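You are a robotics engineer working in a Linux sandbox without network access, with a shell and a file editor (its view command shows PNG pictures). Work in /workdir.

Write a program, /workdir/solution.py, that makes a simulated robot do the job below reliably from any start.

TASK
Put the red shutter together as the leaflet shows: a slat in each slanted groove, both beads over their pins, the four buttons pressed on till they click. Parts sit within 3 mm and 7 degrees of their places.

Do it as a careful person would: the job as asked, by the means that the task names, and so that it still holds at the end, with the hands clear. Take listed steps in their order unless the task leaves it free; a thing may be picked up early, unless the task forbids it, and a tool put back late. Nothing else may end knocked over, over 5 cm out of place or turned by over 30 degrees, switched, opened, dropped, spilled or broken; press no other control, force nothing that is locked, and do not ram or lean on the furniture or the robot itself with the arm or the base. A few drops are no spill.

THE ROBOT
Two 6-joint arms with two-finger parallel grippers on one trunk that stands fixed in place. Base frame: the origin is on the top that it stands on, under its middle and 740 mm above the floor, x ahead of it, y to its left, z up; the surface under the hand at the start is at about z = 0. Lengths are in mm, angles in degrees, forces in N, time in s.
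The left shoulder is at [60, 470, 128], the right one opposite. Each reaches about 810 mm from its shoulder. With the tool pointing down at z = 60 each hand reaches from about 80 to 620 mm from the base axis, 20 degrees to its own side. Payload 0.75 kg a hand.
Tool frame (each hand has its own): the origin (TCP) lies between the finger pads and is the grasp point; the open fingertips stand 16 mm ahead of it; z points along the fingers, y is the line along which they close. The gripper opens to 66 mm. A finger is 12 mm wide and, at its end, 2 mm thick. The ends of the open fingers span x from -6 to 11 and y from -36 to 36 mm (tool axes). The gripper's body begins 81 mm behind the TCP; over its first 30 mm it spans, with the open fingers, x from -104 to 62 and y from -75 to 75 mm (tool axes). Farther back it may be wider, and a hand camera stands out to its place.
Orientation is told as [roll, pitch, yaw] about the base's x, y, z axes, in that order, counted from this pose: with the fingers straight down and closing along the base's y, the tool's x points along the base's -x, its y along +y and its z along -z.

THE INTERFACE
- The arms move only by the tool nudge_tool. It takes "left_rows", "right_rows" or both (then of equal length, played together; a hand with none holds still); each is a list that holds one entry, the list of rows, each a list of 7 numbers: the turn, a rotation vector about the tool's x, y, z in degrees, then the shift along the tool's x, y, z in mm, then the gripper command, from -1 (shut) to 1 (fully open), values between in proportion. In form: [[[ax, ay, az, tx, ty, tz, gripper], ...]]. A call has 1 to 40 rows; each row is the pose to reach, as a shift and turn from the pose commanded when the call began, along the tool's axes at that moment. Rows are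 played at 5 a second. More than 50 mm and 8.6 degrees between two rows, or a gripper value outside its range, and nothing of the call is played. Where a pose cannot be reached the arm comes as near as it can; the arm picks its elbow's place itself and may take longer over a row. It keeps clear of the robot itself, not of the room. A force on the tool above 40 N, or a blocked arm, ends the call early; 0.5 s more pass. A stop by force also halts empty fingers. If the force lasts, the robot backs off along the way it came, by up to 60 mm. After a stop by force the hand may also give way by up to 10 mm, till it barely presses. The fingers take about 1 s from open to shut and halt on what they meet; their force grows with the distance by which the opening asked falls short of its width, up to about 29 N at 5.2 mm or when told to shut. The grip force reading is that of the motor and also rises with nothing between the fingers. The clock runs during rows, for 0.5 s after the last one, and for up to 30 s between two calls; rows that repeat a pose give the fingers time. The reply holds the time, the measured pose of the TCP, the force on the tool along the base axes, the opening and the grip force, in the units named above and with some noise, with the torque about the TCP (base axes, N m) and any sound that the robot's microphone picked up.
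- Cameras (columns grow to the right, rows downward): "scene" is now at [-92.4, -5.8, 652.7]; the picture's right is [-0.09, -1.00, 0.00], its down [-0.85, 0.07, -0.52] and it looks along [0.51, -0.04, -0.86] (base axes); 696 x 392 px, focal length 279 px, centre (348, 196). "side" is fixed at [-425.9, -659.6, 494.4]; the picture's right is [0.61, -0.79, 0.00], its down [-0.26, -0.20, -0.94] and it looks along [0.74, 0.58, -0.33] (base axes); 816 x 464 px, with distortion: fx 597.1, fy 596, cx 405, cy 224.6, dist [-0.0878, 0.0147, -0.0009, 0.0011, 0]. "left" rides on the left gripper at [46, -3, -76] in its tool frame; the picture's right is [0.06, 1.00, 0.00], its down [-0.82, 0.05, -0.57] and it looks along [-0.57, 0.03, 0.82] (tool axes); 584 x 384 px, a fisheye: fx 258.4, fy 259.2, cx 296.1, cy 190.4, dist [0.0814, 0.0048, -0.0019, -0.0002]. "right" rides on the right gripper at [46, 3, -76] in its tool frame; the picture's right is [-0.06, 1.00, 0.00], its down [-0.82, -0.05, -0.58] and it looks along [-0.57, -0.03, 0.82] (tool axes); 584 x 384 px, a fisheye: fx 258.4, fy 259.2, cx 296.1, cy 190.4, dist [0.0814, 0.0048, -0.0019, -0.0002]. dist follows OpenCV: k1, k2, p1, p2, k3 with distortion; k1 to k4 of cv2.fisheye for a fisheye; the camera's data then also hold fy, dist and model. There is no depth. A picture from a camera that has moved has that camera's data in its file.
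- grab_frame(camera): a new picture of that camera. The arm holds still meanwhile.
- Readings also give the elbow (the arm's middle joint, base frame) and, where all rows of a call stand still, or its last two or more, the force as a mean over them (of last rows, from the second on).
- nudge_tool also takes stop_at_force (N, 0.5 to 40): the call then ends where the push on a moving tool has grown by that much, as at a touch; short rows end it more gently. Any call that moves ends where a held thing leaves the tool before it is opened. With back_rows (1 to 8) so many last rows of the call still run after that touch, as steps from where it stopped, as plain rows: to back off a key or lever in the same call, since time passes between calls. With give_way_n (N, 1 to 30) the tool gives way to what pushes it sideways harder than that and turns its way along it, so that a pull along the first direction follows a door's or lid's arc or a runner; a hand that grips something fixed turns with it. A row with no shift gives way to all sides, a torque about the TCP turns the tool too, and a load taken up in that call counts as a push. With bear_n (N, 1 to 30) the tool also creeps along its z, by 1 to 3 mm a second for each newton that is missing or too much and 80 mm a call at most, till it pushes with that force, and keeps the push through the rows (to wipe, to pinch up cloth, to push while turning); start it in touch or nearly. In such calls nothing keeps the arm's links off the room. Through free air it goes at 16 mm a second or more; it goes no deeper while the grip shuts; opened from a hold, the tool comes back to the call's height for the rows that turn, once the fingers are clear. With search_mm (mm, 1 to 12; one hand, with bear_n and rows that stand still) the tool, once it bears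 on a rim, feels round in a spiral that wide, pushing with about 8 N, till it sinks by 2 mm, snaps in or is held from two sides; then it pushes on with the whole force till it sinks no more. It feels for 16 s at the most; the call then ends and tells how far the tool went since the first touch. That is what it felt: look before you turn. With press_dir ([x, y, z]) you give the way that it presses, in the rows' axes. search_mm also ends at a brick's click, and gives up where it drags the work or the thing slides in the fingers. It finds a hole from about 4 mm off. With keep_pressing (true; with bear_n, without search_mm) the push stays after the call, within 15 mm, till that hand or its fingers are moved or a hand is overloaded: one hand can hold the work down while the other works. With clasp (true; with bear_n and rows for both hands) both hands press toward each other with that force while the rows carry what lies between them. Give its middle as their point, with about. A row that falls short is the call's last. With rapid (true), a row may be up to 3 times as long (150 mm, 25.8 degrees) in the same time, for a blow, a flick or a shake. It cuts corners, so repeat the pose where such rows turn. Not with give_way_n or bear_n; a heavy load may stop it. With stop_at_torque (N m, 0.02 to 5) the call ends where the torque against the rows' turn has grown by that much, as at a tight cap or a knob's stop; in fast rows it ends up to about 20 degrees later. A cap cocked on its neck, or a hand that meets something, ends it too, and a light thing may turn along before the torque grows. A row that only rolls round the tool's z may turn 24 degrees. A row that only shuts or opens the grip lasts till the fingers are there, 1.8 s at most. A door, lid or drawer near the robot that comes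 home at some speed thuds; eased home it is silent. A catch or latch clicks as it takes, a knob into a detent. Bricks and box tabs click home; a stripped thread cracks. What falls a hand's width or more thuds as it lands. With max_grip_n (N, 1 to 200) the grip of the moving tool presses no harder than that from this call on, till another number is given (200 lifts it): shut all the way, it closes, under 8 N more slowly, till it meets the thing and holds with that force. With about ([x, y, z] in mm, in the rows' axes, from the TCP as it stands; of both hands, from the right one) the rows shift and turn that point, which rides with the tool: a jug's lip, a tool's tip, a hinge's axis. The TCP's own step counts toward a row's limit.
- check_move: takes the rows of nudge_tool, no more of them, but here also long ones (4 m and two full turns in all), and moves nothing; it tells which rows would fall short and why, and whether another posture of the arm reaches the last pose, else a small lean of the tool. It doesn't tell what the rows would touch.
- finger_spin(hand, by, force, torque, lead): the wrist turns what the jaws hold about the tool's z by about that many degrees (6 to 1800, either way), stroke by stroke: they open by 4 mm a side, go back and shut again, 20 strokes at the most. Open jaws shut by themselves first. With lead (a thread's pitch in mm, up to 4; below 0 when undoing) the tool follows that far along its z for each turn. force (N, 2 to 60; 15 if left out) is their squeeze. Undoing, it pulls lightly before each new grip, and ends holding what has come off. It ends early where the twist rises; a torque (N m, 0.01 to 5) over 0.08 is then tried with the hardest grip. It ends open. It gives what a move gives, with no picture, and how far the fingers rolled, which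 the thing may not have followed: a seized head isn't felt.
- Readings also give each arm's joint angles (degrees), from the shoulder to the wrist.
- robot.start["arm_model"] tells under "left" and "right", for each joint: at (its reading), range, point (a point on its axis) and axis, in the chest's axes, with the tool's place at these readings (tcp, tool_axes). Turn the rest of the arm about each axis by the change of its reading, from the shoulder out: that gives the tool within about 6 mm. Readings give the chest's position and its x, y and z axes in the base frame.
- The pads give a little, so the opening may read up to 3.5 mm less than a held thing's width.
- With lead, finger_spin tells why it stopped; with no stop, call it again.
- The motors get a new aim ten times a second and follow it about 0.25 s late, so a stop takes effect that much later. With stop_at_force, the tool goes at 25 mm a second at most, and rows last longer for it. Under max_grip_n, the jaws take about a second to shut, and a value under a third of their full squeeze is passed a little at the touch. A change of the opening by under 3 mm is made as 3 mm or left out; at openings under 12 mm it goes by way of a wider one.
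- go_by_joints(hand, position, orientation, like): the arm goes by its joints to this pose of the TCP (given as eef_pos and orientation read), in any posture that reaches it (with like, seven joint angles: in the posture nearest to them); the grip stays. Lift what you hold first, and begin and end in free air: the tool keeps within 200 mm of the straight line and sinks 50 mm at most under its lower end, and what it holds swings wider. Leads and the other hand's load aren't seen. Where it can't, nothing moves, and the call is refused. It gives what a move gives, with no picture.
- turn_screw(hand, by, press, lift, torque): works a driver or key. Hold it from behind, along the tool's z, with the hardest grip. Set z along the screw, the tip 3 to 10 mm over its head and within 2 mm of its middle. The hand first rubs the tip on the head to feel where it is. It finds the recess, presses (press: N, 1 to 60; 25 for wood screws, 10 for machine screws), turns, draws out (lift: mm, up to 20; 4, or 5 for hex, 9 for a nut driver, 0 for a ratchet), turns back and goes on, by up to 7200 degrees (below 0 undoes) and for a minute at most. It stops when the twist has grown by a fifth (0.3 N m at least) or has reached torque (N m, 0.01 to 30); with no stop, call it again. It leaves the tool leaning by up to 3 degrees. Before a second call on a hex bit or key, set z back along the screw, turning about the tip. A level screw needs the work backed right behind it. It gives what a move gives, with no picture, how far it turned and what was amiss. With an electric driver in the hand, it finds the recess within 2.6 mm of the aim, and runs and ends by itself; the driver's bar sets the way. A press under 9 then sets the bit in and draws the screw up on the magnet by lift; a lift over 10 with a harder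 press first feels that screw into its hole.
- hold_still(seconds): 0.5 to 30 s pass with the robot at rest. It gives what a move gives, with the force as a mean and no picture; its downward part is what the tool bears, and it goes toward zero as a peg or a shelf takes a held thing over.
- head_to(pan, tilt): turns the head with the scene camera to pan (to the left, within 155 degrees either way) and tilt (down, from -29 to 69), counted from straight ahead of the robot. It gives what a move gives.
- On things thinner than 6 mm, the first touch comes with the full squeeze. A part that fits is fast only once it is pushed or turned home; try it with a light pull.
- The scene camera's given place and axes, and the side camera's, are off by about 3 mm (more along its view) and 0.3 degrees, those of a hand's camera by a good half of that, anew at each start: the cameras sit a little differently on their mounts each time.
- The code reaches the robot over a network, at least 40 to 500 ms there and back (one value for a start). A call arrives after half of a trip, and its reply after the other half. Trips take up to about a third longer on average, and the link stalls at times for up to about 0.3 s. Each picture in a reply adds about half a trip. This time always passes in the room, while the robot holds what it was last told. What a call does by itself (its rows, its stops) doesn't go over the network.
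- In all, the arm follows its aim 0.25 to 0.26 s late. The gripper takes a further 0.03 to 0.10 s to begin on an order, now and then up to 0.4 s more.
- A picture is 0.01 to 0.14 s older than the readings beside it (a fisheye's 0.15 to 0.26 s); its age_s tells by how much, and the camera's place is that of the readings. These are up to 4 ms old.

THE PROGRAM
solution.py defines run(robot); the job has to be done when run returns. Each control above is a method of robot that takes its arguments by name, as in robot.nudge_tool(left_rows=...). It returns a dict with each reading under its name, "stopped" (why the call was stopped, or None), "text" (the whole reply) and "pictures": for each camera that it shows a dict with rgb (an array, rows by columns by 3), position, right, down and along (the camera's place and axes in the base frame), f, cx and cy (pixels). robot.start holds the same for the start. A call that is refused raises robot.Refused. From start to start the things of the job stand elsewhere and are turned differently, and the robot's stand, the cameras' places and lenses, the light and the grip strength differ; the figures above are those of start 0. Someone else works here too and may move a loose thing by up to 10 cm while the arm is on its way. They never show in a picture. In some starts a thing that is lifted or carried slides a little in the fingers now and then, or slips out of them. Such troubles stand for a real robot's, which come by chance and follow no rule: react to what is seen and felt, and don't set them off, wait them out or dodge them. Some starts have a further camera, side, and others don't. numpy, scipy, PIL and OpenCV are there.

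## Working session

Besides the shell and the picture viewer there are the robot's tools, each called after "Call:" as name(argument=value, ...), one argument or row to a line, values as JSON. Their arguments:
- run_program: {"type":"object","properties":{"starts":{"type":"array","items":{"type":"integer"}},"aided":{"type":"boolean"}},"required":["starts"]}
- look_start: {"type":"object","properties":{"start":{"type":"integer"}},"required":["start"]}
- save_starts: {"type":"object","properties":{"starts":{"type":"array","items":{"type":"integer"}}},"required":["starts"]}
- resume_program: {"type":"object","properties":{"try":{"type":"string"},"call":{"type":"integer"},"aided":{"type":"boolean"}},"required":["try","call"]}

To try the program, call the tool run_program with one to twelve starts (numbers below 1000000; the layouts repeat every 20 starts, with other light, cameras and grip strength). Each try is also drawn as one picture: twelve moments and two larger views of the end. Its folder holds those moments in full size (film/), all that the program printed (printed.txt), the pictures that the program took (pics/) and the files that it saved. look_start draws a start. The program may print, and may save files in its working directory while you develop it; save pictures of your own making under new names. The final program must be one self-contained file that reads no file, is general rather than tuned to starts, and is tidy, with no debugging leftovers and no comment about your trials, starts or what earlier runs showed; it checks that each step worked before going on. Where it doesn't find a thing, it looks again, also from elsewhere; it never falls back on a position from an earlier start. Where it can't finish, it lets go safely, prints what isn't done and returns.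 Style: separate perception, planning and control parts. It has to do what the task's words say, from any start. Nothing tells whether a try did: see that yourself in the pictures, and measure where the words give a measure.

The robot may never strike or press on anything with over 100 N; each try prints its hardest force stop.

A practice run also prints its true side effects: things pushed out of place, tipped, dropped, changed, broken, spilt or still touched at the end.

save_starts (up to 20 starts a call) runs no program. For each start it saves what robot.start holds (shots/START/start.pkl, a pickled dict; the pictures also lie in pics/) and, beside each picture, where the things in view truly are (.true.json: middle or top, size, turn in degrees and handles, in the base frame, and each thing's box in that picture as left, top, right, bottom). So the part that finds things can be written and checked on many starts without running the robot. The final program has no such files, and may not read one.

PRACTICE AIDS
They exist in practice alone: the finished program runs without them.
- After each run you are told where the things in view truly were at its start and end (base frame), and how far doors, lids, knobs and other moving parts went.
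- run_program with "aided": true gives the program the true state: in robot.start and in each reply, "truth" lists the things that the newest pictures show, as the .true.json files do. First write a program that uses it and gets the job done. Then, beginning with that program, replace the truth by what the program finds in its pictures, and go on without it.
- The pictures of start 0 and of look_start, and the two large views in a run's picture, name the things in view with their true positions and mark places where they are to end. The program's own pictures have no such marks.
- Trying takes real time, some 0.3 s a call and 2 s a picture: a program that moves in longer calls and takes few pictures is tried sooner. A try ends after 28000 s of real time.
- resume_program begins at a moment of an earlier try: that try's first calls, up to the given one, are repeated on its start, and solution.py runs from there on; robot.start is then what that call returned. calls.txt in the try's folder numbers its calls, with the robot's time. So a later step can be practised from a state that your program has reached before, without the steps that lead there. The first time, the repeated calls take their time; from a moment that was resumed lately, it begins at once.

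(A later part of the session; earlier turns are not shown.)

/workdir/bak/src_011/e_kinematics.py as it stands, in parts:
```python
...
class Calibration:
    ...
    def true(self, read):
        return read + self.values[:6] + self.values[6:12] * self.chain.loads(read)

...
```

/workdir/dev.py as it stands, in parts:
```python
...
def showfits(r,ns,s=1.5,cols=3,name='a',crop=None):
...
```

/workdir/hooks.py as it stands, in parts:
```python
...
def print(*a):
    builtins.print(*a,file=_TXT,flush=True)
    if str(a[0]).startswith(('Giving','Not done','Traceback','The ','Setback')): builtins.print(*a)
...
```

```bash
cd /workdir && cat dev.py; ls runs | tail -30
```

```text
import glob,pickle,sys
exec(''.join(open(f).read() for f in sorted(glob.glob('/workdir/src/*.py'))))
np.set_printoptions(precision=2,suppress=True,linewidth=220)
def save(n,rgb): cv2.imwrite('/workdir/v/'+n+'.png',np.ascontiguousarray(np.clip(rgb,0,255).astype(np.uint8)[...,::-1]))
def overlay(view,items,s=2,blockers=()):
    im=cv2.resize(view.rgb,None,fx=s,fy=s,interpolation=cv2.INTER_CUBIC).clip(0,255).astype(np.uint8)
    for shape,seen in items:
        idx,px,n,cr=shape.visible(view,seen,blockers)
        if not len(idx): continue
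        off,found,hid=find_edges(view,px,n,cr,shape.paint,2)
        for p,o,f,h in zip(px,off,found,hid):
            col=(0,255,0) if f and abs(o)<.8 else ((0,128,255) if h else (255,255,0))
            cv2.circle(im,tuple(np.round((p+.5)*s-.5).astype(int)),1,col,-1)
    return im
def grid(ims,cols):
    ims=list(ims)
    while len(ims)%cols: ims.append(np.zeros_like(ims[0]))
    return np.vstack([np.hstack(ims[i:i+cols]) for i in range(0,len(ims),cols)])
class FakeRobot:
    class Refused(Exception): pass
    def __init__(s,k):
        import truth; s.start=truth.start(k)
import json,os
def rundir(r): return sorted(glob.glob('/workdir/runs/%03d_*'%r))[0] if isinstance(r,int) else '/workdir/runs/'+r
def loadlog(r): return pickle.load(open(rundir(r)+'/log.pkl','rb'))
def picfiles(r): return [f for f in sorted(glob.glob(rundir(r)+'/pics/*.png'),key=lambda f:int(os.path.basename(f).split('_')[0])) if not os.path.basename(f).startswith('000')]
def loadview(r,n):
    f=picfiles(r)[n]
    d=json.load(open(f[:-4]+'.json')); d['rgb']=cv2.imread(f)[...,::-1]
    return View(d)
def showfits(r,ns,s=1.5,cols=3,name='a',crop=None):
    L=loadlog(r); ims=[]
    for n in ns:
        v=loadview(r,n); im=cv2.resize(v.rgb,None,fx=s,fy=s,interpolation=cv2.INTER_CUBIC).clip(0,255).astype(np.uint8)
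        for l in L:
            if l[0]=='fit' and l[1]==n and l[3] in globals():
                shape=globals()[l[3]]; idx,px,nr,cr=shape.visible(v,l[9],[Box(a,b) for a,b in l[8]])
                if not len(idx): continue
                off,found,hid=find_edges(v,px,nr,cr,shape.paint,2)
                for p,o,f,h in zip(px,off,found,hid):
                    col=(0,255,0) if f and abs(o)<.8 else ((0,128,255) if h else (255,255,0))
                    cv2.circle(im,tuple(np.round((p+.5)*s-.5).astype(int)),1,col,-1)
        if crop: im=im[int(crop[1]*s):int(crop[3]*s),int(crop[0]*s):int(crop[2]*s)].copy()
        cv2.putText(im,str(n),(5,18),0,.6,(0,255,255),2); ims.append(im)
    h=max(i.shape[0] for i in ims); w=max(i.shape[1] for i in ims)
    save(name,grid([np.pad(i,((0,h-i.shape[0]),(0,w-i.shape[1]),(0,0))) for i in ims],cols))
def bestfits(r,shape):
    best={}
    for l in loadlog(r):
        if l[0]=='fit' and l[3]==shape and l[2]!='scene' and (l[1] not in best or l[11]*min(l[10],30)>best[l[1]][11]*min(best[l[1]][10],30)): best[l[1]]=l
    return best
def zoom(v,shape,seen,blockers=(),half=None,size=300,text='',dots=True):
    c=v.pixels(seen[:3,3]); half=half or max(20,int(258*20/norm(seen[:3,3]))); s=size/(2*half)
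    M=np.array([[s,0,size/2-s*c[0]],[0,s,size/2-s*c[1]]]); im=cv2.warpAffine(v.rgb,M,(size,size),flags=cv2.INTER_CUBIC).clip(0,255).astype(np.uint8)
    idx,px,nr,cr=shape.visible(v,seen,blockers)
    if len(idx) and dots:
        off,found,hid=find_edges(v,px,nr,cr,shape.paint,2)
        for p,o,f,h in zip(px,off,found,hid):
            cv2.circle(im,tuple(np.round(M@np.r_[p,1]).astype(int)),2,(0,255,0) if f and abs(o)<.8 else ((0,128,255) if h else (255,255,0)),-1)
    cv2.putText(im,text,(5,18),0,.55,(0,255,255),2); return im
def calls(r,p0,p1,side=None):
    L=loadlog(r); pic={l[1]:l[2] for l in L if l[0]=='pic'}
    for l in L:
        if l[0]=='call' and pic[p0]<=l[1]<=pic.get(p1,1e9):
            k,rep=l[3],l[4]
            if l[2]=='grab_frame': print(l[1],'pic',[n for n in pic if pic[n]==l[1]],k); continue
            for s in ('left','right'):
                if s+'_rows' in k or k.get('hand')==s: print(l[1],l[2],s,len(k[s+'_rows'][0]) if s+'_rows' in k else '',rep['clock'],rep[s+'_eef_pos'],rep[s+'_orientation'],'F',rep[s+'_wrist_force'],'w',rep[s+'_width'],rep[s+'_grasp_force'],rep['stopped'] or '')
017_start9
018_start5
019_start5
020_start5
021_start10
021_start11
021_start12
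021_start13
021_start14
021_start15
021_start16
021_start17
021_start18
021_start19
021_start5
021_start6
022_start17
023_start17
024_start21
024_start22
024_start23
024_start24
024_start25
024_start27
024_start28
024_start29
024_start33
024_start36
024_start37
024_start38
```

```bash
cd /workdir && cp -r src bak/src_024 && for s in 21 22 23 24 27 28 33 36 37 38; do echo "== $s"; awk '/TAKE button/{f=1} f' runs/024_start$s/log.txt | grep -v "push \|nudge_tool  *heard\|look button" | cut -c1-130 | head -42 | sed 's/   */ /g' | grep -v "^ last\|seated" ; done | head -230
```

```text
== 21
c308 p86 TAKE button [ 72. -302. 8.] -> [ 86. -130. 68.] right 0 t=720
 p88 standing d [-0.1 -0.1 0.9 -0. 0. 0. ] F [-0.5, 1.1, 16.2] 34/0.89 
 above [ 0.2 2.1 14.3 0.5 -0.1 -0.1] right
 p89 stage [-0. 0.1 2.8 -0.2 0.1 0.2] F [3.4, 2.5, 3.1] d [ 0. -0.1 -0. -0. 0.1 -0. ] 31/0.84 
 p90 stage [ 0.2 1. 1.4 0. 0. -0.2] F [2.8, 0.9, 0.9] d [ 0. 0. -0. -0. 0. 0.] 32/0.89 
c336 p91 TAKE button [187. 370. 8.] -> [ 86. 130. 68.] left -14 t=783
Setback: a button was not gripped.
c345 p93 TAKE button [127. 324. 8.] -> [ 86. 130. 68.] left -14 t=804
 p95 standing d [0.2 0. 1. 0. 0. 0. ] F [-2.3, 2.0, 8.5] 33/1.00 
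 above [-0.5 0.9 15.3 0.1 0.1 -0.2] left
 p96 stage [ 0. 0.2 6.5 -0.5 -1.1 -0. ] F [3.6, -2.0, 8.6] d [-0.9 0.2 0.5 0.3 -1.3 0.1] 26/0.79 
 p97 stage [-0.9 -0.2 7.4 -0.1 -0.1 -0.2] F [11.0, -9.1, 3.4] d [ 0. -0.3 -0. -0.1 -0.5 0.3] 27/0.80 
c373 p98 TAKE button [ 194. -502. 8.] -> [ -86. -130. 68.] right -14 t=863
 p100 standing d [ 0.4 -0.2 -0.1 0. 0. 0. ] F [1.3, 1.1, 17.2] 32/0.97 
 above [-0.4 0.2 14.5 0.3 -0.1 0. ] right
 p101 stage [ 0.9 -0.4 6.9 0. -0.1 0.2] F [0.9, 0.7, 4.0] d [ 0. 0.2 -0. 0. 0.1 0. ] 24/0.83 
 p102 stage [ 0.8 -0.2 2.4 -0. -0.2 0.1] F [1.4, 0.6, 3.4] d [ 0. -0.1 -0. 0. 0.1 0. ] 27/0.97 
c398 p103 TAKE button [ 99. -47. 8.] -> [-86. 130. 68.] left 0 t=915
 p105 standing d [-0.1 0.1 0.8 0. -0. -0. ] F [-0.8, 0.5, 15.3] 34/0.95 
 above [-0. -0.3 14.2 -0. 0.1 0.2] left
 p106 stage [ 0.3 0.4 8. 0.1 -0. -0.1] F [-2.1, 3.6, 6.9] d [ 0. -0.1 0. -0. -0. -0. ] 34/0.92 
 p107 stage [ 0. 1.1 2.2 0.1 0.2 -0.1] F [-0.1, -0.9, 3.1] d [ 0.1 0.1 -0. -0. 0.1 0. ] 36/1.00 
END real 1629 cpu 148
== 22
c288 p81 TAKE button [ 24. -166. 8.] -> [ 86. -130. 68.] right 0 t=646
 p83 standing d [ 0.2 -0.2 0.4 0. 0. 0. ] F [1.5, 0.5, 14.3] 28/0.90 
 above [-0.4 -0.2 13.2 0. -0.1 -0.2] right
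 p84 stage [ 0.1 -0.1 8.5 -0. -0.3 -0.1] F [0.6, 0.7, 6.8] d [ 0. 0.1 -0. -0. 0. 0. ] 29/0.88 
 MISS
Setback: a button missed its seat.
c304 p84 SET DOWN
 p85 held d [-0. 0. -0. -0. 0. 0.] 32/0.84 
c309 p85 TAKE button [ 420. -320. 8.] -> [ 86. -130. 68.] right 0 t=694
 p87 standing d [-1.2 -0.1 -0.5 0.1 -0.1 0.1] F [1.8, 1.3, 14.2] 25/0.81 
 above [-0.5 -0.6 13.3 -0. 0.1 0.2] right
 p88 stage [-0.1 0.1 7.9 -0. -0.1 0.2] F [1.2, 0.9, 5.5] d [ 0. 0. -0. -0. 0. 0.] 28/0.85 
 p89 stage [-0. 0.4 2.5 -0. 0. 0.2] F [0.5, 0.5, 3.5] d [ 0.1 0. -0. 0. 0. 0. ] 27/0.87 
c335 p90 TAKE button [353. 461. 8.] -> [ 86. 130. 68.] left 0 t=743
 p92 standing d [-0. 0.2 -0.1 0. -0. -0. ] F [0.8, 0.1, 13.7] 30/0.88 
 above [-0.3 -0.4 13.7 -0.2 0.2 -0.1] left
 p93 stage [ 0.4 -0.3 8.1 -0.2 -0.2 0. ] F [4.6, -3.7, 11.2] d [ 0.4 0.1 -0.3 0.1 -0. -0. ] 29/0.83 
 p94 stage [ 1.1 -0.2 6.7 -0.1 -0.5 -0. ] F [4.3, -4.1, 11.9] d [0. 0. 0. 0. 0. 0.] 23/0.64 NOFIT
c360 p95 TAKE button [ 222. -433. 8.] -> [ -86. -130. 68.] right 0 t=791
 p97 standing d [ 0.4 -0.1 -0.3 -0. -0. 0. ] F [-1.6, -0.2, 15.7] 35/0.97 
 above [-0.2 0.2 14.6 0.1 0.1 -0. ] right
 p98 stage [ 0.3 -0.4 7.7 -0. -0.3 -0.1] F [0.7, -0.2, 8.1] d [-0. -0. 0. -0. -0. -0.] 35/0.95 
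 p99 stage [-0.2 -0.6 2.6 -0.1 -0.1 -0.1] F [1.5, 0.2, 4.7] d [-0. 0. -0. 0. 0. 0.] 31/0.85 
c388 p100 TAKE button [129. 294. 8.] -> [-86. 130. 68.] left 0 t=844
 p102 standing d [ 0.2 0.1 -0.4 0. -0. -0. ] F [0.0, 0.9, 15.9] 35/1.00 
 above [ 0.1 -0.2 12.5 0. 0.3 0.2] left
 p103 stage [ 0.7 -0.2 7.9 0.1 0. 0.2] F [0.3, -0.9, 9.4] d [ 0.1 -0.1 -0. -0. 0.1 -0. ] 34/0.94 
 p104 stage [ 0.3 -0.2 3.2 -0.1 0.9 -0.1] F [-0.4, -1.1, 4.0] d [ 0.2 -0.2 -0.4 -0. 0.9 0.1] 26/0.74 
END real 1557 cpu 144
== 23
c283 p80 TAKE button [ 120. -168. 8.] -> [ 86. -130. 68.] right 0 t=649
 p82 standing d [ 0.2 -0. 0.2 0. 0. 0. ] F [1.5, 0.0, 12.9] 27/0.87 
 above [-0. 0.1 13.4 0.3 0.1 0. ] right
 p83 stage [0.5 0.7 7.2 0.1 1.1 0.1] F [2.0, 1.5, 6.9] d [ 0.2 0.2 -0.4 -0. 0.9 0.1] 26/0.76 
 p84 stage [-0.6 0.2 3.2 0.1 1.2 0. ] F [7.2, 4.9, -1.0] d [ 0.2 -0. -0.4 -0. 0.9 0.1] 28/0.77 
c310 p85 TAKE button [126. 33. 8.] -> [ 86. 130. 68.] left 14 t=708
 p87 standing d [-1.6 0.1 1.9 0. -0. -0. ] F [4.1, -2.7, 13.6] 35/0.85 
 above [-0.3 0.2 12.3 -0.1 -0. -0. ] left
 p88 stage [-0.3 -0.4 4.6 -0.1 0.2 -0.1] F [-3.5, 3.2, 1.2] d [ 0. 0. 0. 0. -0. -0.] 37/0.90 
 p89 stage [ 0.1 -0.2 3.2 0. -0. -0.1] F [6.5, -6.7, 1.3] d [ 0. -0. 0. 0. -0. -0.] 36/0.88 
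c342 p90 TAKE button [ 190. -448. 8.] -> [ -86. -130. 68.] right -28 t=770
 p92 standing d [ 0.6 -0. 0.1 0. -0. 0. ] F [3.3, 2.4, 15.0] 22/0.73 
 above [-0. -0.2 13.9 0.3 0.1 0.1] right
 p93 stage [-0.5 -0.2 6.3 0. 0.8 0. ] F [1.1, 0.2, 2.2] d [ 0.1 -0.1 -0.4 -0. 0.9 0.1] 21/0.75 
 p94 stage [-0.1 -0.2 2.7 0. 0.9 -0.2] F [5.2, 5.1, -1.4] d [ 0.1 0. -0.4 -0. 0.9 0.1] 20/0.80 
c368 p95 TAKE button [191. 159. 8.] -> [-86. 130. 68.] left 0 t=823
 p97 standing d [ 0.7 0.1 -0.7 0. -0. -0. ] F [1.6, -1.1, 14.8] 35/0.95 
 above [-0. -0.9 14.7 -0.3 -0. 0.1] left
 p98 stage [-0.1 -0. 6.1 -0.1 0. 0.2] F [0.1, -2.1, 2.8] d [ 0.1 -0.1 -0. 0. 0.1 -0. ] 34/0.89 
 p99 stage [-0. 0. 2.2 -0.1 0.1 0. ] F [0.7, -0.7, 2.6] d [ 0. -0. -0. -0. 0.1 -0. ] 34/0.92 
END real 1519 cpu 137
== 24
c291 p84 TAKE button [ 313. -385. 8.] -> [ 86. -130. 68.] right 0 t=744
 p86 standing d [ 0.5 -0.2 -0.6 0. 0. 0. ] F [1.6, 0.7, 12.4] 23/0.94 
 above [-0.2 1. 14.1 0.2 -0. 0.2] right
 p87 stage [0. 0.4 5.6 0. 0.2 0.2] F [1.2, 0.5, 3.1] d [ 0. 0.1 0. -0. -0. 0. ] 23/0.91 
 p88 stage [0.4 1. 4.6 0.1 0.1 0.3] F [3.8, 3.9, 1.9] d [ 0. 0. -0. -0. 0. 0.] 20/0.88 
c320 p89 TAKE button [115. 48. 8.] -> [ 86. 130. 68.] left 14 t=810
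 p91 standing d [-0.4 0.7 0.2 -0. -0. 0. ] F [3.0, -2.8, 10.8] 33/0.89 
 above [ 0.5 0.4 12.6 0.2 0.4 0.1] left
 p92 stage [-0. 0.6 7.4 -0. -0.1 -0.1] F [11.5, -11.1, 1.5] d [-0. -0.1 0. 0. -0. -0. ] 36/0.92 
 p93 stage [0.1 1. 1.1 0. 0.1 0.1] F [4.3, -3.9, 9.5] d [ 0. -0. 0. 0. -0. -0.] 34/0.90 
c347 p94 TAKE button [ 245. -348. 8.] -> [ -86. -130. 68.] right 0 t=871
 p96 standing d [ 0.4 -0.1 -0.9 0. -0. -0. ] F [-1.5, -2.3, 14.0] 32/0.97 
 above [-0.2 0.5 14.6 -0.2 0.1 0.1] right
 p97 stage [ 0.6 0.2 5.8 -0.1 0.2 0.1] F [-0.3, 0.2, 3.6] d [-0. -0. 0. 0. -0. -0.] 30/0.94 
 p98 stage [ 0.6 -0. 1.8 -0.1 0.2 0.1] F [0.7, -1.0, 4.0] d [ 0. 0. 0. -0. -0. 0.] 30/0.97 
c376 p99 TAKE button [158. -34. 8.] -> [-86. 130. 68.] left 0 t=932
 p101 standing d [-0.1 0.6 0.3 -0. -0. 0. ] F [-0.5, -2.0, 13.8] 33/1.00 
 above [-0.6 0.6 14. 0. -0.1 -0.2] left
 p102 stage [-0.4 1.3 4.4 -0.1 0. -0.1] F [1.2, -2.1, 1.7] d [-0. -0. -0. 0. 0. -0.] 32/0.92 
 p103 stage [-0.1 1.7 0.9 -0.1 0.2 -0. ] F [-1.7, 1.0, 4.9] d [-0.8 0.1 -0. -0. 0. 0. ] 31/0.97 
END real 1650 cpu 162
== 27
c284 p83 TAKE button [ 215. -283. 8.] -> [ 86. -130. 68.] right 0 t=661
 p85 standing d [ 0.3 -0.2 -0.1 -0. -0. 0. ] F [2.7, 1.8, 13.5] 26/0.97 
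 above [-0.3 -0.1 15.3 -0. 0.2 -0. ] right
 p86 stage [ 0.6 -0.3 8.2 -0. -0.1 -0.2] F [1.0, 1.0, 6.7] d [ 0.2 0.1 -0. -0. 0. 0. ] 26/0.82 
 MISS
Setback: a button missed its seat.
c298 p86 SET DOWN
 p87 held d [ 0. 0. -0.1 -0.2 0.3 0. ] 29/0.80 
c303 p87 TAKE button [ 260. -320. 8.] -> [ 86. -130. 68.] right 0 t=709
 p89 standing d [ 0. -0.1 0.3 -0. -0. -0. ] F [2.4, -0.1, 13.1] 28/0.92 
 above [-0. 0.9 13.6 0.1 0.1 -0.1] right
 p90 stage [ 0.1 -0.1 7.7 -0. -0. 0.1] F [-0.6, -0.2, 6.7] d [ 0.1 0. 0. -0. -0. 0. ] 26/0.85 
 p91 stage [ 1. 0.3 6.1 -0. -0.3 -0.1] F [1.1, 1.2, 10.7] d [0. 0. 0. 0. 0. 0.] 20/0.56 NOFIT
c331 p92 TAKE button [193. 407. 8.] -> [ 86. 130. 68.] left -14 t=764
 p94 standing d [ 0.2 0.2 0.2 -0. 0. -0. ] F [0.6, -2.5, 13.5] 33/0.97 
 above [ 0.7 -0.2 14.3 -0.1 -0.2 -0.2] left
 p95 stage [-0.1 -0.3 5.1 0.1 0.1 0.1] F [-2.1, 3.5, 1.1] d [ 0. -0.1 -0. -0. 0.1 -0. ] 33/0.97 
 p96 stage [ 0.5 -0.1 3.2 -0. 0.2 0. ] F [0.1, -0.7, 2.6] d [-0. -0.1 -0. -0. 0.1 -0. ] 31/0.91 
c360 p97 TAKE button [ 64. -284. 8.] -> [ -86. -130. 68.] right 0 t=825
 p99 standing d [ 0.4 -0.1 -0.5 0. -0. -0. ] F [1.1, 1.0, 14.0] 34/0.94 
 above [-0.3 0.3 13.6 -0. 0.1 -0.2] right
 p100 stage [-0.1 0.2 6.5 -0.1 -0.2 -0.2] F [0.9, 0.6, 3.3] d [-0. -0. 0. -0. -0. -0.] 33/0.94 
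 p101 stage [ 0.2 0.1 3.1 0.1 -0.1 -0.2] F [0.3, 0.1, 3.6] d [ 0. 0. 0. -0. -0. 0.] 30/0.93 
c386 p102 TAKE button [74. 48. 8.] -> [-86. 130. 68.] left -14 t=881
 p104 standing d [ 0.6 -0. 0.5 0.2 0.1 0.2] F [0.8, -0.5, 13.3] 29/0.83 
 above [ 0.1 -0.4 14.1 -0.1 -0.1 -0.2] left
 p105 stage [ 0.2 -0.2 8.7 -0.1 -0.3 -0.1] F [1.2, -0.8, 8.6] d [ 0.4 0.1 -0.4 0.1 0. -0. ] 29/0.85 
 MISS
Setback: a button missed its seat.
c402 p105 SET DOWN
 p106 held d [-0. -0. -0. -0. 0.1 -0. ] 32/0.94 
c407 p106 TAKE button [180. 0. 8.] -> [-86. 130. 68.] left 0 t=935
Setback: a button is not where it was.
c412 p108 TAKE button [182. -2. 8.] -> [-86. 130. 68.] left 0 t=948
Setback: a button is not where it was.
c418 p110 TAKE button [182. -2. 8.] -> [-86. 130. 68.] left 0 t=968
== 28
c288 p80 TAKE button [ 150. -315. 8.] -> [ 86. -130. 68.] right 0 t=687
 p82 standing d [ 0.2 -0. -0.2 -0. -0. -0. ] F [0.1, 0.8, 13.5] 22/0.72 
 above [ 0.3 -0. 14.4 0. -0. 0.1] right
 p83 stage [-1.1 0.9 5.1 0.1 0.2 0.1] F [8.9, 7.4, 2.8] d [ 0.1 0. 0. -0. -0. 0. ] 31/0.91 
 p84 stage [-1. 0.9 1.6 -0.1 0.3 0.1] F [-0.6, 0.5, 5.0] d [-0.1 -0. 0. -0. -0. -0. ] 29/0.90 
c315 p85 TAKE button [263. 252. 8.] -> [ 86. 130. 68.] left 0 t=745
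 p87 standing d [ 0.2 0.2 -0.1 -0.1 0. 0. ] F [3.8, -2.2, 13.4] 26/0.90 
 above [ 0.9 -0.4 15.7 -0.1 -0.2 -0. ] left
 p88 stage [ 2.5 0.1 7.8 -0.1 -0.6 -0. ] F [5.9, -3.8, 9.0] d [0. 0. 0. 0. 0. 0.] 22/0.64 NOFIT
 p89 stage [ 3.4 0.3 6.8 0.1 -0.8 -0. ] F [2.8, -2.9, 9.0] d [0. 0. 0. 0. 0. 0.] 17/0.51 NOFIT
c344 p90 TAKE button [253. 180. 8.] -> [ -86. -130. 68.] left 28 t=811
Setback: a button is not where it was.
c348 p92 TAKE button [262. 260. 8.] -> [ -86. -130. 68.] left 28 t=823
 p94 standing d [ 0.8 0.1 -0.2 -0.1 0. 0.1] F [0.6, -2.0, 10.1] 34/0.81 
 above [-0.3 -0.4 13.8 -0.1 0.1 0.1] left
 p95 stage [ 0.2 -0.1 6.3 -0. -0.4 -0. ] F [1.2, -1.8, 3.3] d [-0.1 0.1 0.3 0. -0.2 -0.1] 39/0.89 
 p96 stage [-0.2 0.2 3.3 0.1 -0.2 0. ] F [-4.0, 9.8, -0.3] d [ 0. -0. 0. 0. 0. -0.] 37/0.84 
c375 p97 TAKE button [127. 303. 8.] -> [-86. 130. 68.] left 0 t=882
 p99 standing d [ 0.5 0.3 -0.6 -0. 0. 0. ] F [-1.1, 0.5, 17.2] 35/0.97 
 above [ 0.2 -0.3 13.3 0. 0. -0.1] left
 p100 stage [-0. 0.3 5.2 0.1 -0.2 -0.2] F [0.3, -2.1, 3.1] d [ 0. -0.1 -0. 0. 0. -0. ] 36/0.95 
 p101 stage [-0.2 0.2 1.5 0. -0.1 -0. ] F [0.6, -0.2, 4.9] d [-0. 0. -0. -0. 0. 0.] 32/0.89 
END real 1565 cpu 134
== 33
c326 p90 TAKE button [ 251. -314. 8.] -> [ 86. -130. 68.] right 0 t=771
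 p92 standing d [ 0.1 -0.2 0.2 0. 0. -0. ] F [2.8, 1.5, 14.2] 31/0.94 
 above [ 0.2 0.4 14.3 0.1 -0. -0.2] right
 p93 stage [ 1.4 -0.2 7.3 -0.2 -0.1 -0.1] F [5.5, 3.7, 9.8] d [0. 0. 0. 0. 0. 0.] 22/0.61 NOFIT
 p94 stage [ 1.5 -0.2 7.2 0. -0.5 -0.1] F [3.7, 3.4, 5.6] d [0. 0. 0. 0. 0. 0.] 23/0.64 NOFIT
c352 p95 TAKE button [295. 450. 8.] -> [ 86. 130. 68.] left 0 t=826
 p97 standing d [-1. 0.1 -0.7 0.1 -0.1 0.1] F [6.1, -4.6, 13.0] 16/0.83 
 above [-0. -0.2 14.3 -0.1 -0.1 -0.3] left
 p98 stage [-0.4 0.2 4.9 0.1 0.2 -0.4] F [1.3, -1.5, 2.9] d [-0.1 0.1 -0. -0. 0. 0. ] 21/0.85 
 p99 stage [-1. -0.3 1.7 -0. 0. -0.1] F [4.4, -4.1, -2.7] d [ 0. -0. 0. -0. -0. -0.] 22/0.84 
Setback: a button did not click.
c390 p101 TAKE button [ 113. -365. 8.] -> [ -86. -130. 68.] right -28 t=897
 p103 standing d [ 0.5 -0.6 0.3 -0.1 -0. 0. ] F [4.7, 4.0, 16.7] 23/0.77 
 above [-0.2 -0.1 13.9 -0. -0. 0.2] right
 p104 stage [ 1. 0.3 8.7 -0.1 -0.8 -0.1] F [0.0, 0.2, 6.7] d [ 0.2 0.4 -0.6 0.1 -0.6 0.3] 23/0.74 
 MISS
Setback: a button missed its seat.
c404 p104 SET DOWN
 p105 held d [-0.3 0.5 -0.1 -0.2 0.2 0. ] 23/0.74 
c409 p105 TAKE button [220. -80. 8.] -> [ -86. -130. 68.] right 0 t=946
Setback: a button is not where it was.
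c413 p107 TAKE button [225. -80. 8.] -> [ -86. -130. 68.] right 0 t=956
Setback: a button is not where it was.
c417 p109 TAKE button [225. -80. 8.] -> [ -86. -130. 68.] right 0 t=968
Setback: a button is not where it was.
c421 p111 TAKE button [226. -80. 8.] -> [ -86. -130. 68.] right 0 t=981
Setback: a button is not where it was.
c429 p115 TAKE button [225. -80. 8.] -> [ -86. -130. 68.] right 0 t=1006
Setback: a button is not where it was.
c433 p117 TAKE button [225. -80. 8.] -> [ -86. -130. 68.] right 0 t=1018
Setback: a button is not where it was.
c437 p119 TAKE button [225. -80. 8.] -> [ -86. -130. 68.] right 0 t=1030
Setback: a button is not where it was.
c448 p124 TAKE button [188. 280. 8.] -> [-86. 130. 68.] left 0 t=1064
 p126 standing d [ 0.3 0.1 -0.2 -0. -0. -0. ] F [-0.5, -0.3, 16.3] 31/0.97 
 above [-0.1 -0.4 14.5 -0.2 0. -0.1] left
 p127 stage [ 0. -0. 7.7 -0.1 -0.1 -0.1] F [-0.3, 0.0, 7.9] d [ 0. 0. -0. 0. 0. 0.] 36/0.97 
== 36
c289 p83 TAKE button [ 125. -301. 8.] -> [ 86. -130. 68.] right 0 t=660
 p85 standing d [ 0.5 -0.3 -0.3 -0. -0. 0. ] F [2.4, 2.7, 13.5] 28/0.87 
 above [-0.1 0.1 13.8 0.1 0.3 0.1] right
 p86 stage [ 0. 0.4 7.8 0.1 -0.1 -0.1] F [12.0, 11.5, 1.4] d [-0. -0.1 -0. -0. 0. -0. ] 31/0.91 
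 p87 stage [-0.9 0.8 1.5 0.2 -0.1 -0. ] F [3.2, 2.9, 5.0] d [ 0. 0.1 0. -0. -0. 0. ] 29/0.90 
c315 p88 TAKE button [268. 455. 8.] -> [ 86. 130. 68.] left 0 t=714
 p90 standing d [ 0.7 0.2 -0.7 0. -0. -0. ] F [1.4, -2.0, 12.2] 27/0.87 
 above [ 0.5 -0.6 14. -0. -0.1 0. ] left
 p91 stage [ 1.3 0.1 6.2 -0. -0.2 0.2] F [4.0, -3.3, 6.0] d [0. 0. 0. 0. 0. 0.] 20/0.56 NOFIT
 p92 stage [ 0.6 -0.2 3.5 -0. -0.1 0.2] F [6.7, -6.0, 2.5] d [0. 0. 0. 0. 0. 0.] 19/0.53 NOFIT
c343 p93 TAKE button [ 460. -399. 8.] -> [ -86. -130. 68.] right 0 t=772
 p95 standing d [ 0.5 -0.3 -0.6 0. -0. 0. ] F [0.5, 1.2, 14.6] 36/0.92 
 above [ 0.4 -0.2 14.6 -0.1 0.1 0.2] right
 p96 stage [0.7 0.2 6.4 0.1 0.1 0.1] F [0.4, 1.0, 2.7] d [-0. 0. -0. -0. 0. 0.] 32/0.94 
 p97 stage [ 0.6 0.2 3.9 -0. -0.1 0.3] F [1.3, 2.3, 3.8] d [-0. -0. 0. 0. 0. -0.] 34/0.94 
c370 p98 TAKE button [144. 208. 8.] -> [-86. 130. 68.] left 0 t=824
 p100 standing d [ 0.2 0.1 -0.3 0. -0. 0. ] F [-1.8, 1.6, 14.3] 33/0.92 
 above [-0.4 0.4 13.9 0. -0.2 -0.3] left
 p101 stage [-0.6 0.2 3.7 0.1 0.3 -0.2] F [0.0, 1.5, 3.5] d [-0.5 -0. 0. 0. -0.1 0. ] 31/0.87 
 p102 stage [ 0.1 0.3 3.1 -0. -0. 0. ] F [2.1, -2.1, 1.6] d [-0. 0. 0. 0. -0.1 0. ] 31/0.87 
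END real 1533 cpu 145
== 37
c285 p80 TAKE button [ 193. -312. 8.] -> [ 86. -130. 68.] right 0 t=642
 p82 standing d [ 0.6 -0.1 -0.2 0. 0. -0. ] F [0.1, 0.2, 12.5] 32/0.92 
 above [-0.1 -0.4 14.6 0.1 0. 0.1] right
 p83 stage [-0. 0.3 7.8 0.1 -0.1 0. ] F [0.3, 0.2, 8.2] d [ 0. 0.1 -0. 0. 0. 0. ] 33/0.92 
 p84 stage [-0.2 0.4 1.7 0. 0.2 0.1] F [0.0, -1.0, 4.0] d [ 0. 0. -0. 0. 0. 0.] 34/0.94 
c311 p85 TAKE button [248. 102. 8.] -> [ 86. 130. 68.] left 14 t=697
 p87 standing d [0. 0. 0. 0. 0. 0.] F [2.1, -1.7, 11.1] 26/0.65 NOFIT
 above [-0.1 -0.3 13.6 -0.1 -0.2 -0.1] left
 p88 stage [ 0.5 0. 8. -0.2 -0.3 0.3] F [1.9, -2.3, 6.9] d [ 0.3 -0. 0. -0. 0. 0. ] 36/0.90 
 p89 stage [ 1.1 0.8 6. 0.2 -0.7 -0.1] F [0.0, -0.1, 6.7] d [0. 0. 0. 0. 0. 0.] 26/0.63 NOFIT
```

```bash
cd /workdir && ls shots | head -30 | tr '\n' ' '; ls shots/0 shots/0/pics; python3 -c "
import json,glob
d=json.load(open(glob.glob('shots/0/pics/*scene*.true.json')[0])); print(json.dumps(d)[:1500])"; cat truth.py; ls runs/024_start29; ls *.py | tr '\n' ' '
```

```text
0 1 10 11 12 13 14 15 16 17 18 19 2 3 4 5 6 7 8 9 shots/0:
pics
start.pkl

shots/0/pics:
000_left.json
000_left.png
000_left.true.json
000_right.json
000_right.png
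000_right.true.json
000_scene.json
000_scene.png
000_scene.true.json
000_side.json
000_side.png
000_side.true.json
{"time_s": 0.0, "things": [{"name": "shutter slat", "centre": [424.0, 436.0, 24.0], "size": [36.0, 158.0, 7.0], "yaw": -90.0, "tilt": 90, "foot_top_z": [6.0, 42.0], "box": [160, 141, 193, 193]}, {"name": "shutter slat", "centre": [417.0, 403.0, 24.0], "size": [36.0, 158.0, 7.0], "yaw": -90.0, "tilt": 90, "foot_top_z": [6.0, 42.0], "box": [172, 142, 204, 194]}, {"name": "shutter slat", "centre": [409.0, 370.0, 24.0], "size": [36.0, 158.0, 7.0], "yaw": -90.0, "tilt": 90, "foot_top_z": [6.0, 42.0], "box": [185, 144, 215, 196]}, {"name": "shutter slat", "centre": [402.0, 337.0, 24.0], "size": [36.0, 158.0, 7.0], "yaw": -90.0, "tilt": 90, "foot_top_z": [6.0, 42.0], "box": [197, 145, 226, 197]}, {"name": "shutter slat", "centre": [394.0, 303.0, 24.0], "size": [36.0, 158.0, 7.0], "yaw": -90.0, "tilt": 90, "foot_top_z": [6.0, 42.0], "box": [209, 146, 237, 199]}, {"name": "shutter slat", "centre": [385.0, -241.0, 24.0], "size": [36.0, 158.0, 7.0], "yaw": -90.0, "tilt": 90, "foot_top_z": [6.0, 42.0], "box": [401, 138, 435, 186]}, {"name": "shutter slat", "centre": [397.0, -273.0, 24.0], "size": [36.0, 158.0, 7.0], "yaw": -90.0, "tilt": 90, "foot_top_z": [6.0, 42.0], "box": [410, 135, 446, 181]}, {"name": "shutter slat", "centre": [409.0, -304.0, 24.0], "size": [36.0, 158.0, 7.0], "yaw": -90.0, "tilt": 90, "foot_top_z": [6.0, 42.0], "box": [420, 131, 456, 177]}, {"name": "shutter slat", "centre": [421.0, -336.0, 24.0], "size": [36.0, 158.0, 7.0], "yaw": -90.0, "tilt": 90, "foot_top_z": 
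import json,glob,pickle,numpy as np
def things(s):
    th={}
    for f in glob.glob(f'/workdir/shots/{s}/pics/*.true.json'):
        for t in json.load(open(f))['things']:
            th[(t['name'],tuple(t['centre']))]=t
    return [th[k] for k in sorted(th)]
def start(s): return pickle.load(open(f'/workdir/shots/{s}/start.pkl','rb'))
if __name__=='__main__':
  for s in range(20):
    T=things(s)
    g=lambda n:[t for t in T if n in t['name']]
    sl=np.array([t['centre'] for t in g('shutter slat')])
    out=[]
    for side in (sl[sl[:,1]>0],sl[sl[:,1]<0]):
        side=side[np.argsort(side[:,1])]; d=side[-1]-side[0]
        out.append((len(side),side.mean(0)[:2].round().tolist(),round(np.degrees(np.arctan2(-d[0],d[1]))),round(np.hypot(d[0],d[1])/(len(side)-1),1)))
    print(s,'F',[(t['centre'][:2],t['yaw']) for t in g('frame')],'B',[(t['centre'][:2],t['yaw']) for t in g('bead')][:1],out,[tuple(int(v) for v in t['centre'][:2]) for t in g('button')], set(t['name'] for t in T)-{'cover bead','shutter slat','wooden button','red shutter frame'})
calls.txt
film
film.png
log.pkl
log.txt
pics
printed.txt
snaps.pkl
solution.py
base_dev.py dev.py e1.py e2.py e3.py ed.py exp1.py exp10.py exp11.py exp12.py exp13.py exp14.py exp2.py exp3.py exp4.py exp5.py exp6.py exp7.py exp8.py exp9.py geo.py hooks.py kin1.py meas1.py meas2.py mkres.py off.py plot.py replay.py res.py sheet.py solution.py t1.py t10.py t11.py t12.py t13.py t14.py t15.py t16.py t17.py t18.py t19.py t2.py t20.py t21.py t22.py t23.py t24.py t25.py t26.py t27.py t28.py t29.py t3.py t30.py t31.py t32.py t33.py t34.py t35.py t36.py t37.py t38.py t4.py t5.py t6.py t7.py t8.py t9.py truth.py 
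```

```bash
cd /workdir && cut -c1-150 runs/024_start29/log.txt | sed 's/   */ /g' | head -70
```

```text
c31 p12 look slat [ 437. -345. 24.] lacking 8
c34 p13 look slat [378. 277. 24.] lacking 3
c37 p14 look slat [-136. -348. 24.] lacking 3
c39 p15 look slat [-137. -581. 24.] lacking 3
c41 p16 look slat [ 469. -407. 24.] lacking 1
c44 p17 look slat [-138. 321. 24.] lacking 1
c47 p18 look slat [ 531. -315. 24.] lacking 1
c50 p19 look slat [166. 574. 24.] lacking 1
c52 p20 look slat [-78. 578. 24.] lacking 1
c54 p21 look slat [-136. 588. 24.] lacking 1
c57 p22 look slat [ 166. -574. 24.] lacking 1
c59 p23 look bead [199. -66. 16.] lacking 0
c62 p24 look button [220. 284. 8.] lacking 3
c65 p25 look button [ 70. -92. 8.] lacking 1
c67 p26 look button [ 246. -360. 8.] lacking 1
c70 p27 look button [140. 210. 8.] lacking 1
c70 p27 TAKE slat [ 421. -315. 25.] -> [ 0. -108. 32.] right 0 t=287
 p29 held d [ 0.1 0.2 -0.2 0. -0.1 -0.1] 59/0.81 
 above [-0.2 0.8 46.7 0.2 0. 0.2] right
 p30 stage [ 0.3 0.7 32.2 0. 0.2 0.2] F [-0.7, -1.3, 2.4] d [ 0. -0.1 -0.3 0.1 0.3 -0. ] 60/0.82 
 p31 stage [-0.3 0.7 21.3 0.2 0.4 0.2] F [-0.2, -0.6, 3.0] d [-0.2 -0.1 0.1 -0. 0.2 0. ] 60/0.86 
 last [-0.3 0.7 21.3 0.2 0.4 0.2] F [-0.2, -0.6, 3.0]
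 p32 seated [ 0. 0.1 -1.6 1.1 0.1 0.1] 492/0.98 43/0.74
c89 p32 TAKE slat [ 409. -369. 24.] -> [ 0. -76. 32.] right 0 t=324
Setback: a slat is not where it was.
c93 p34 look slat [ 409. -369. 0.] lacking 1
c97 p36 look slat [-136. -350. 24.] lacking 1
c99 p37 look slat [-137. -581. 24.] lacking 1
c101 p38 look slat [ 469. -407. 24.] lacking 1
c103 p39 look slat [ 531. -315. 24.] lacking 1
c106 p40 look slat [-138. 321. 24.] lacking 1
c108 p41 look slat [166. 574. 24.] lacking 1
c110 p42 look slat [-78. 578. 24.] lacking 1
c112 p43 look slat [-134. 586. 24.] lacking 1
c112 p43 TAKE slat [ 437. -346. 24.] -> [ 0. -76. 32.] right 0 t=450
 p45 held d [ 0.5 0. 0.1 0. 0.3 -0.2] 64/0.82 
 above [ 0.2 -0.4 47.1 0.2 -0.2 -0.1] right
 p46 stage [-0.3 0.2 30.7 0.1 0. 0.1] F [-4.8, -4.7, 1.6] d [ 0. 0. -0. 0. -0. 0.1] 64/0.85 
 p47 stage [-0.3 0.3 21.5 0.1 -0. 0.2] F [-4.2, -4.8, 0.4] d [-0. -0. -0. 0. -0. 0.] 65/0.90 
 last [-0.3 0.3 21.5 0.1 -0. 0.2] F [-4.2, -4.8, 0.4]
 p48 seated [-0.7 -0.2 0.4 0.1 0.1 -0.1] 464/0.96 76/0.92
c129 p48 TAKE slat [ 453. -376. 24.] -> [ 0. -43. 32.] right 0 t=490
Setback: a slat is not where it was.
c133 p50 look slat [ 453. -376. 0.] lacking 2
c137 p52 look slat [ 454. -374. 24.] lacking 2
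c139 p53 look slat [-136. -350. 24.] lacking 2
c141 p54 look slat [-137. -581. 24.] lacking 2
c144 p55 look slat [-138. 321. 24.] lacking 2
c146 p56 look slat [166. 574. 24.] lacking 2
c148 p57 look slat [-78. 578. 24.] lacking 2
c151 p58 look slat [ 522. -320. 24.] lacking 2
c154 p59 look slat [-136. 586. 24.] lacking 2
c154 p59 TAKE slat [369. 378. 24.] -> [ 0. -43. 32.] left 0 t=616
c159 p60 PASS
 p61 held d [ 0.1 0. -0.1 0. -0.2 -0.2] 61/0.89 
 p62 offered [ 0.2 -0.9 -2.1 -0.5 -0.5 -0.1] 77/0.93
 p63 held d [0. 0. 0. 0. 0. 0.] 53/0.67 54/0.68 NOFIT
 above [-0.4 0.9 47.2 0. 0.1 0.1] right
 p64 stage [ 1.2 -0. 31.1 -0. -0.2 -0.1] F [-4.3, -4.7, 0.1] d [0. 0. 0. 0. 0. 0.] 57/0.67 56/0.66 NOFIT
 MISS
Setback: a slat missed its seat.
 p65 held d [0. 0. 0. 0. 0. 0.] 51/0.65 50/0.65 NOFIT
 above [ 0.4 0.3 46.7 0.3 0. -0.1] right
 p66 stage [-0.4 1.3 30.8 0.9 4.8 -0.5] F [-3.9, -6.1, 4.1] d [ 2.3 0.1 2.4 -0.5 4.9 0. ] 66/0.76 
 MISS
Setback: a slat missed its seat.
c180 p66 SET DOWN
 p67 held d [0. 0. 0. 0. 0. 0.] 38/0.66 43/0.70 NOFIT
c185 p67 TAKE slat [ 300. -320. 18.] -> [ 0. -43. 32.] right 0 t=705
Setback: a slat is not where it was.
```

```bash
cd /workdir && python3 -c "
from dev import *
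showfits('024_start29',[12,28,33,49,63,66],1.1,3)"
```

```text
(no output)
```

View /workdir/v/a.png

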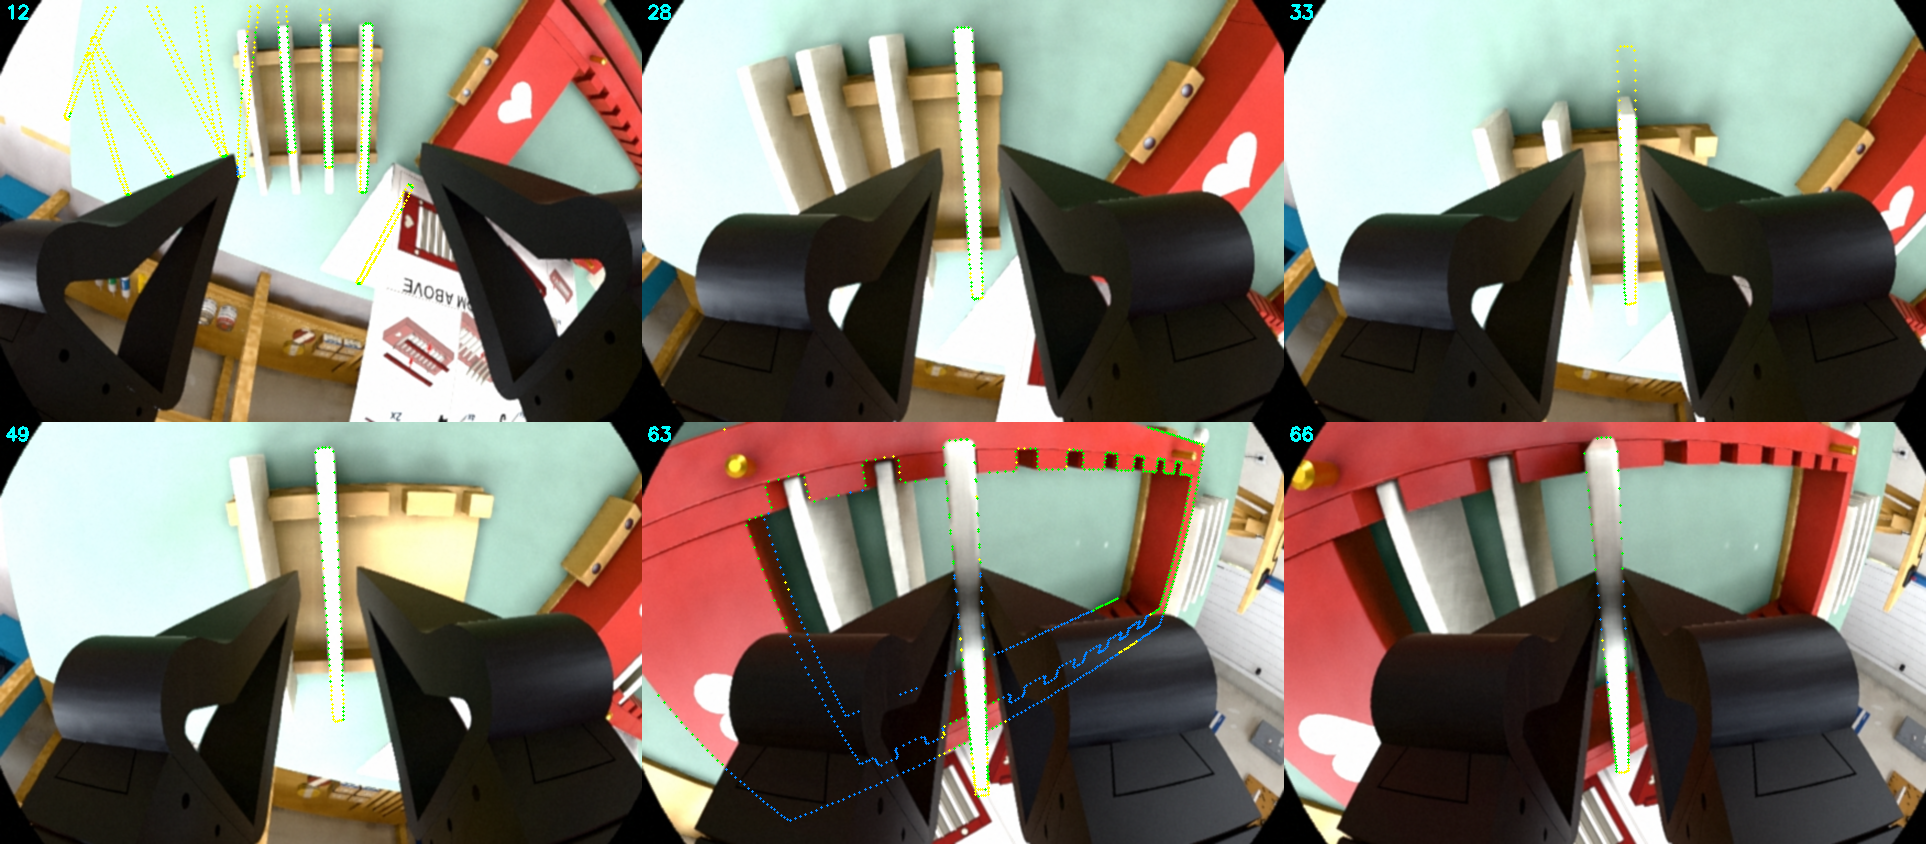

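```bash
cd /workdir && for d in runs/0*; do f=$d/log.txt; [ -f $f ] || f=$d/printed.txt; grep -B3 "left the tool" $f 2>/dev/null | grep "TAKE\|left the tool\|PASS" | cut -c1-110 | sed "s|^|$(basename $d) |"; done | sed 's/   */ /g'; grep -c TAKE runs/024*/log.txt runs/021*/printed.txt | tr '\n' ' '
```

```text
015_start4 c41 p16 TAKE slat [ 442. -455. 24.] -> [ 0. -108. 32.] right 0 t=105
015_start4 [46] nudge_tool stopped in row 8 (right hand): the held thing left the tool; the commanded pose is now the m
015_start4 [1318] nudge_tool stopped in row 7 (right hand): the held thing left the tool; the commanded pose is now the
016_start4 c41 p16 TAKE bead [198. -82. 17.] -> [86. 0. 56.] right 0 t=110
016_start4 [47] nudge_tool stopped in row 7 (right hand): the held thing left the tool; the commanded pose is now the m
021_start15 c126 p35 PASS
021_start15 [127] nudge_tool stopped in row 1 (left hand): the held thing left the tool; the commanded pose is now the m
021_start5 c156 p43 TAKE slat [261. 293. 24.] -> [ 0. 56. 32.] left 0 t=393
021_start5 [162] nudge_tool stopped in row 7 (left hand): the held thing left the tool; the commanded pose is now the m
024_start21 c147 p45 TAKE slat [359. 278. 24.] -> [ 0. 56. 32.] left 0 t=348
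024_start21 [153] nudge_tool stopped in row 9 (left hand): the held thing left the tool; the commanded pose is now the m
024_start25 c55 p21 TAKE slat [ 273. -380. 24.] -> [ 0. -108. 32.] right 0 t=165
024_start25 [61] nudge_tool stopped in row 7 (right hand): the held thing left the tool; the commanded pose is now the m
024_start25 c248 p72 TAKE slat [ 460. -400. 18.] -> [ 0. -10. 32.] right 0 t=628
024_start25 [253] nudge_tool stopped in row 9 (right hand): the held thing left the tool; the commanded pose is now the 
024_start28 c96 p32 TAKE slat [ 459. -363. 24.] -> [ 0. -10. 32.] right 0 t=236
024_start28 [101] nudge_tool stopped in row 8 (right hand): the held thing left the tool; the commanded pose is now the 
024_start33 c78 p28 TAKE slat [ 460. -358. 24.] -> [ 0. -43. 32.] right 0 t=195
024_start33 [83] nudge_tool stopped in row 8 (right hand): the held thing left the tool; the commanded pose is now the m
runs/024_start21/log.txt:17 runs/024_start22/log.txt:16 runs/024_start23/log.txt:15 runs/024_start24/log.txt:16 runs/024_start25/log.txt:12 runs/024_start27/log.txt:22 runs/024_start28/log.txt:17 runs/024_start29/log.txt:12 runs/024_start33/log.txt:24 runs/024_start36/log.txt:16 runs/024_start37/log.txt:17 runs/024_start38/log.txt:17 runs/021_start10/printed.txt:15 runs/021_start11/printed.txt:15 runs/021_start12/printed.txt:16 runs/021_start13/printed.txt:10 runs/021_start14/printed.txt:15 runs/021_start15/printed.txt:17 runs/021_start16/printed.txt:8 runs/021_start17/printed.txt:13 runs/021_start18/printed.txt:13 runs/021_start19/printed.txt:15 runs/021_start5/printed.txt:12 runs/021_start6/printed.txt:15 
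```

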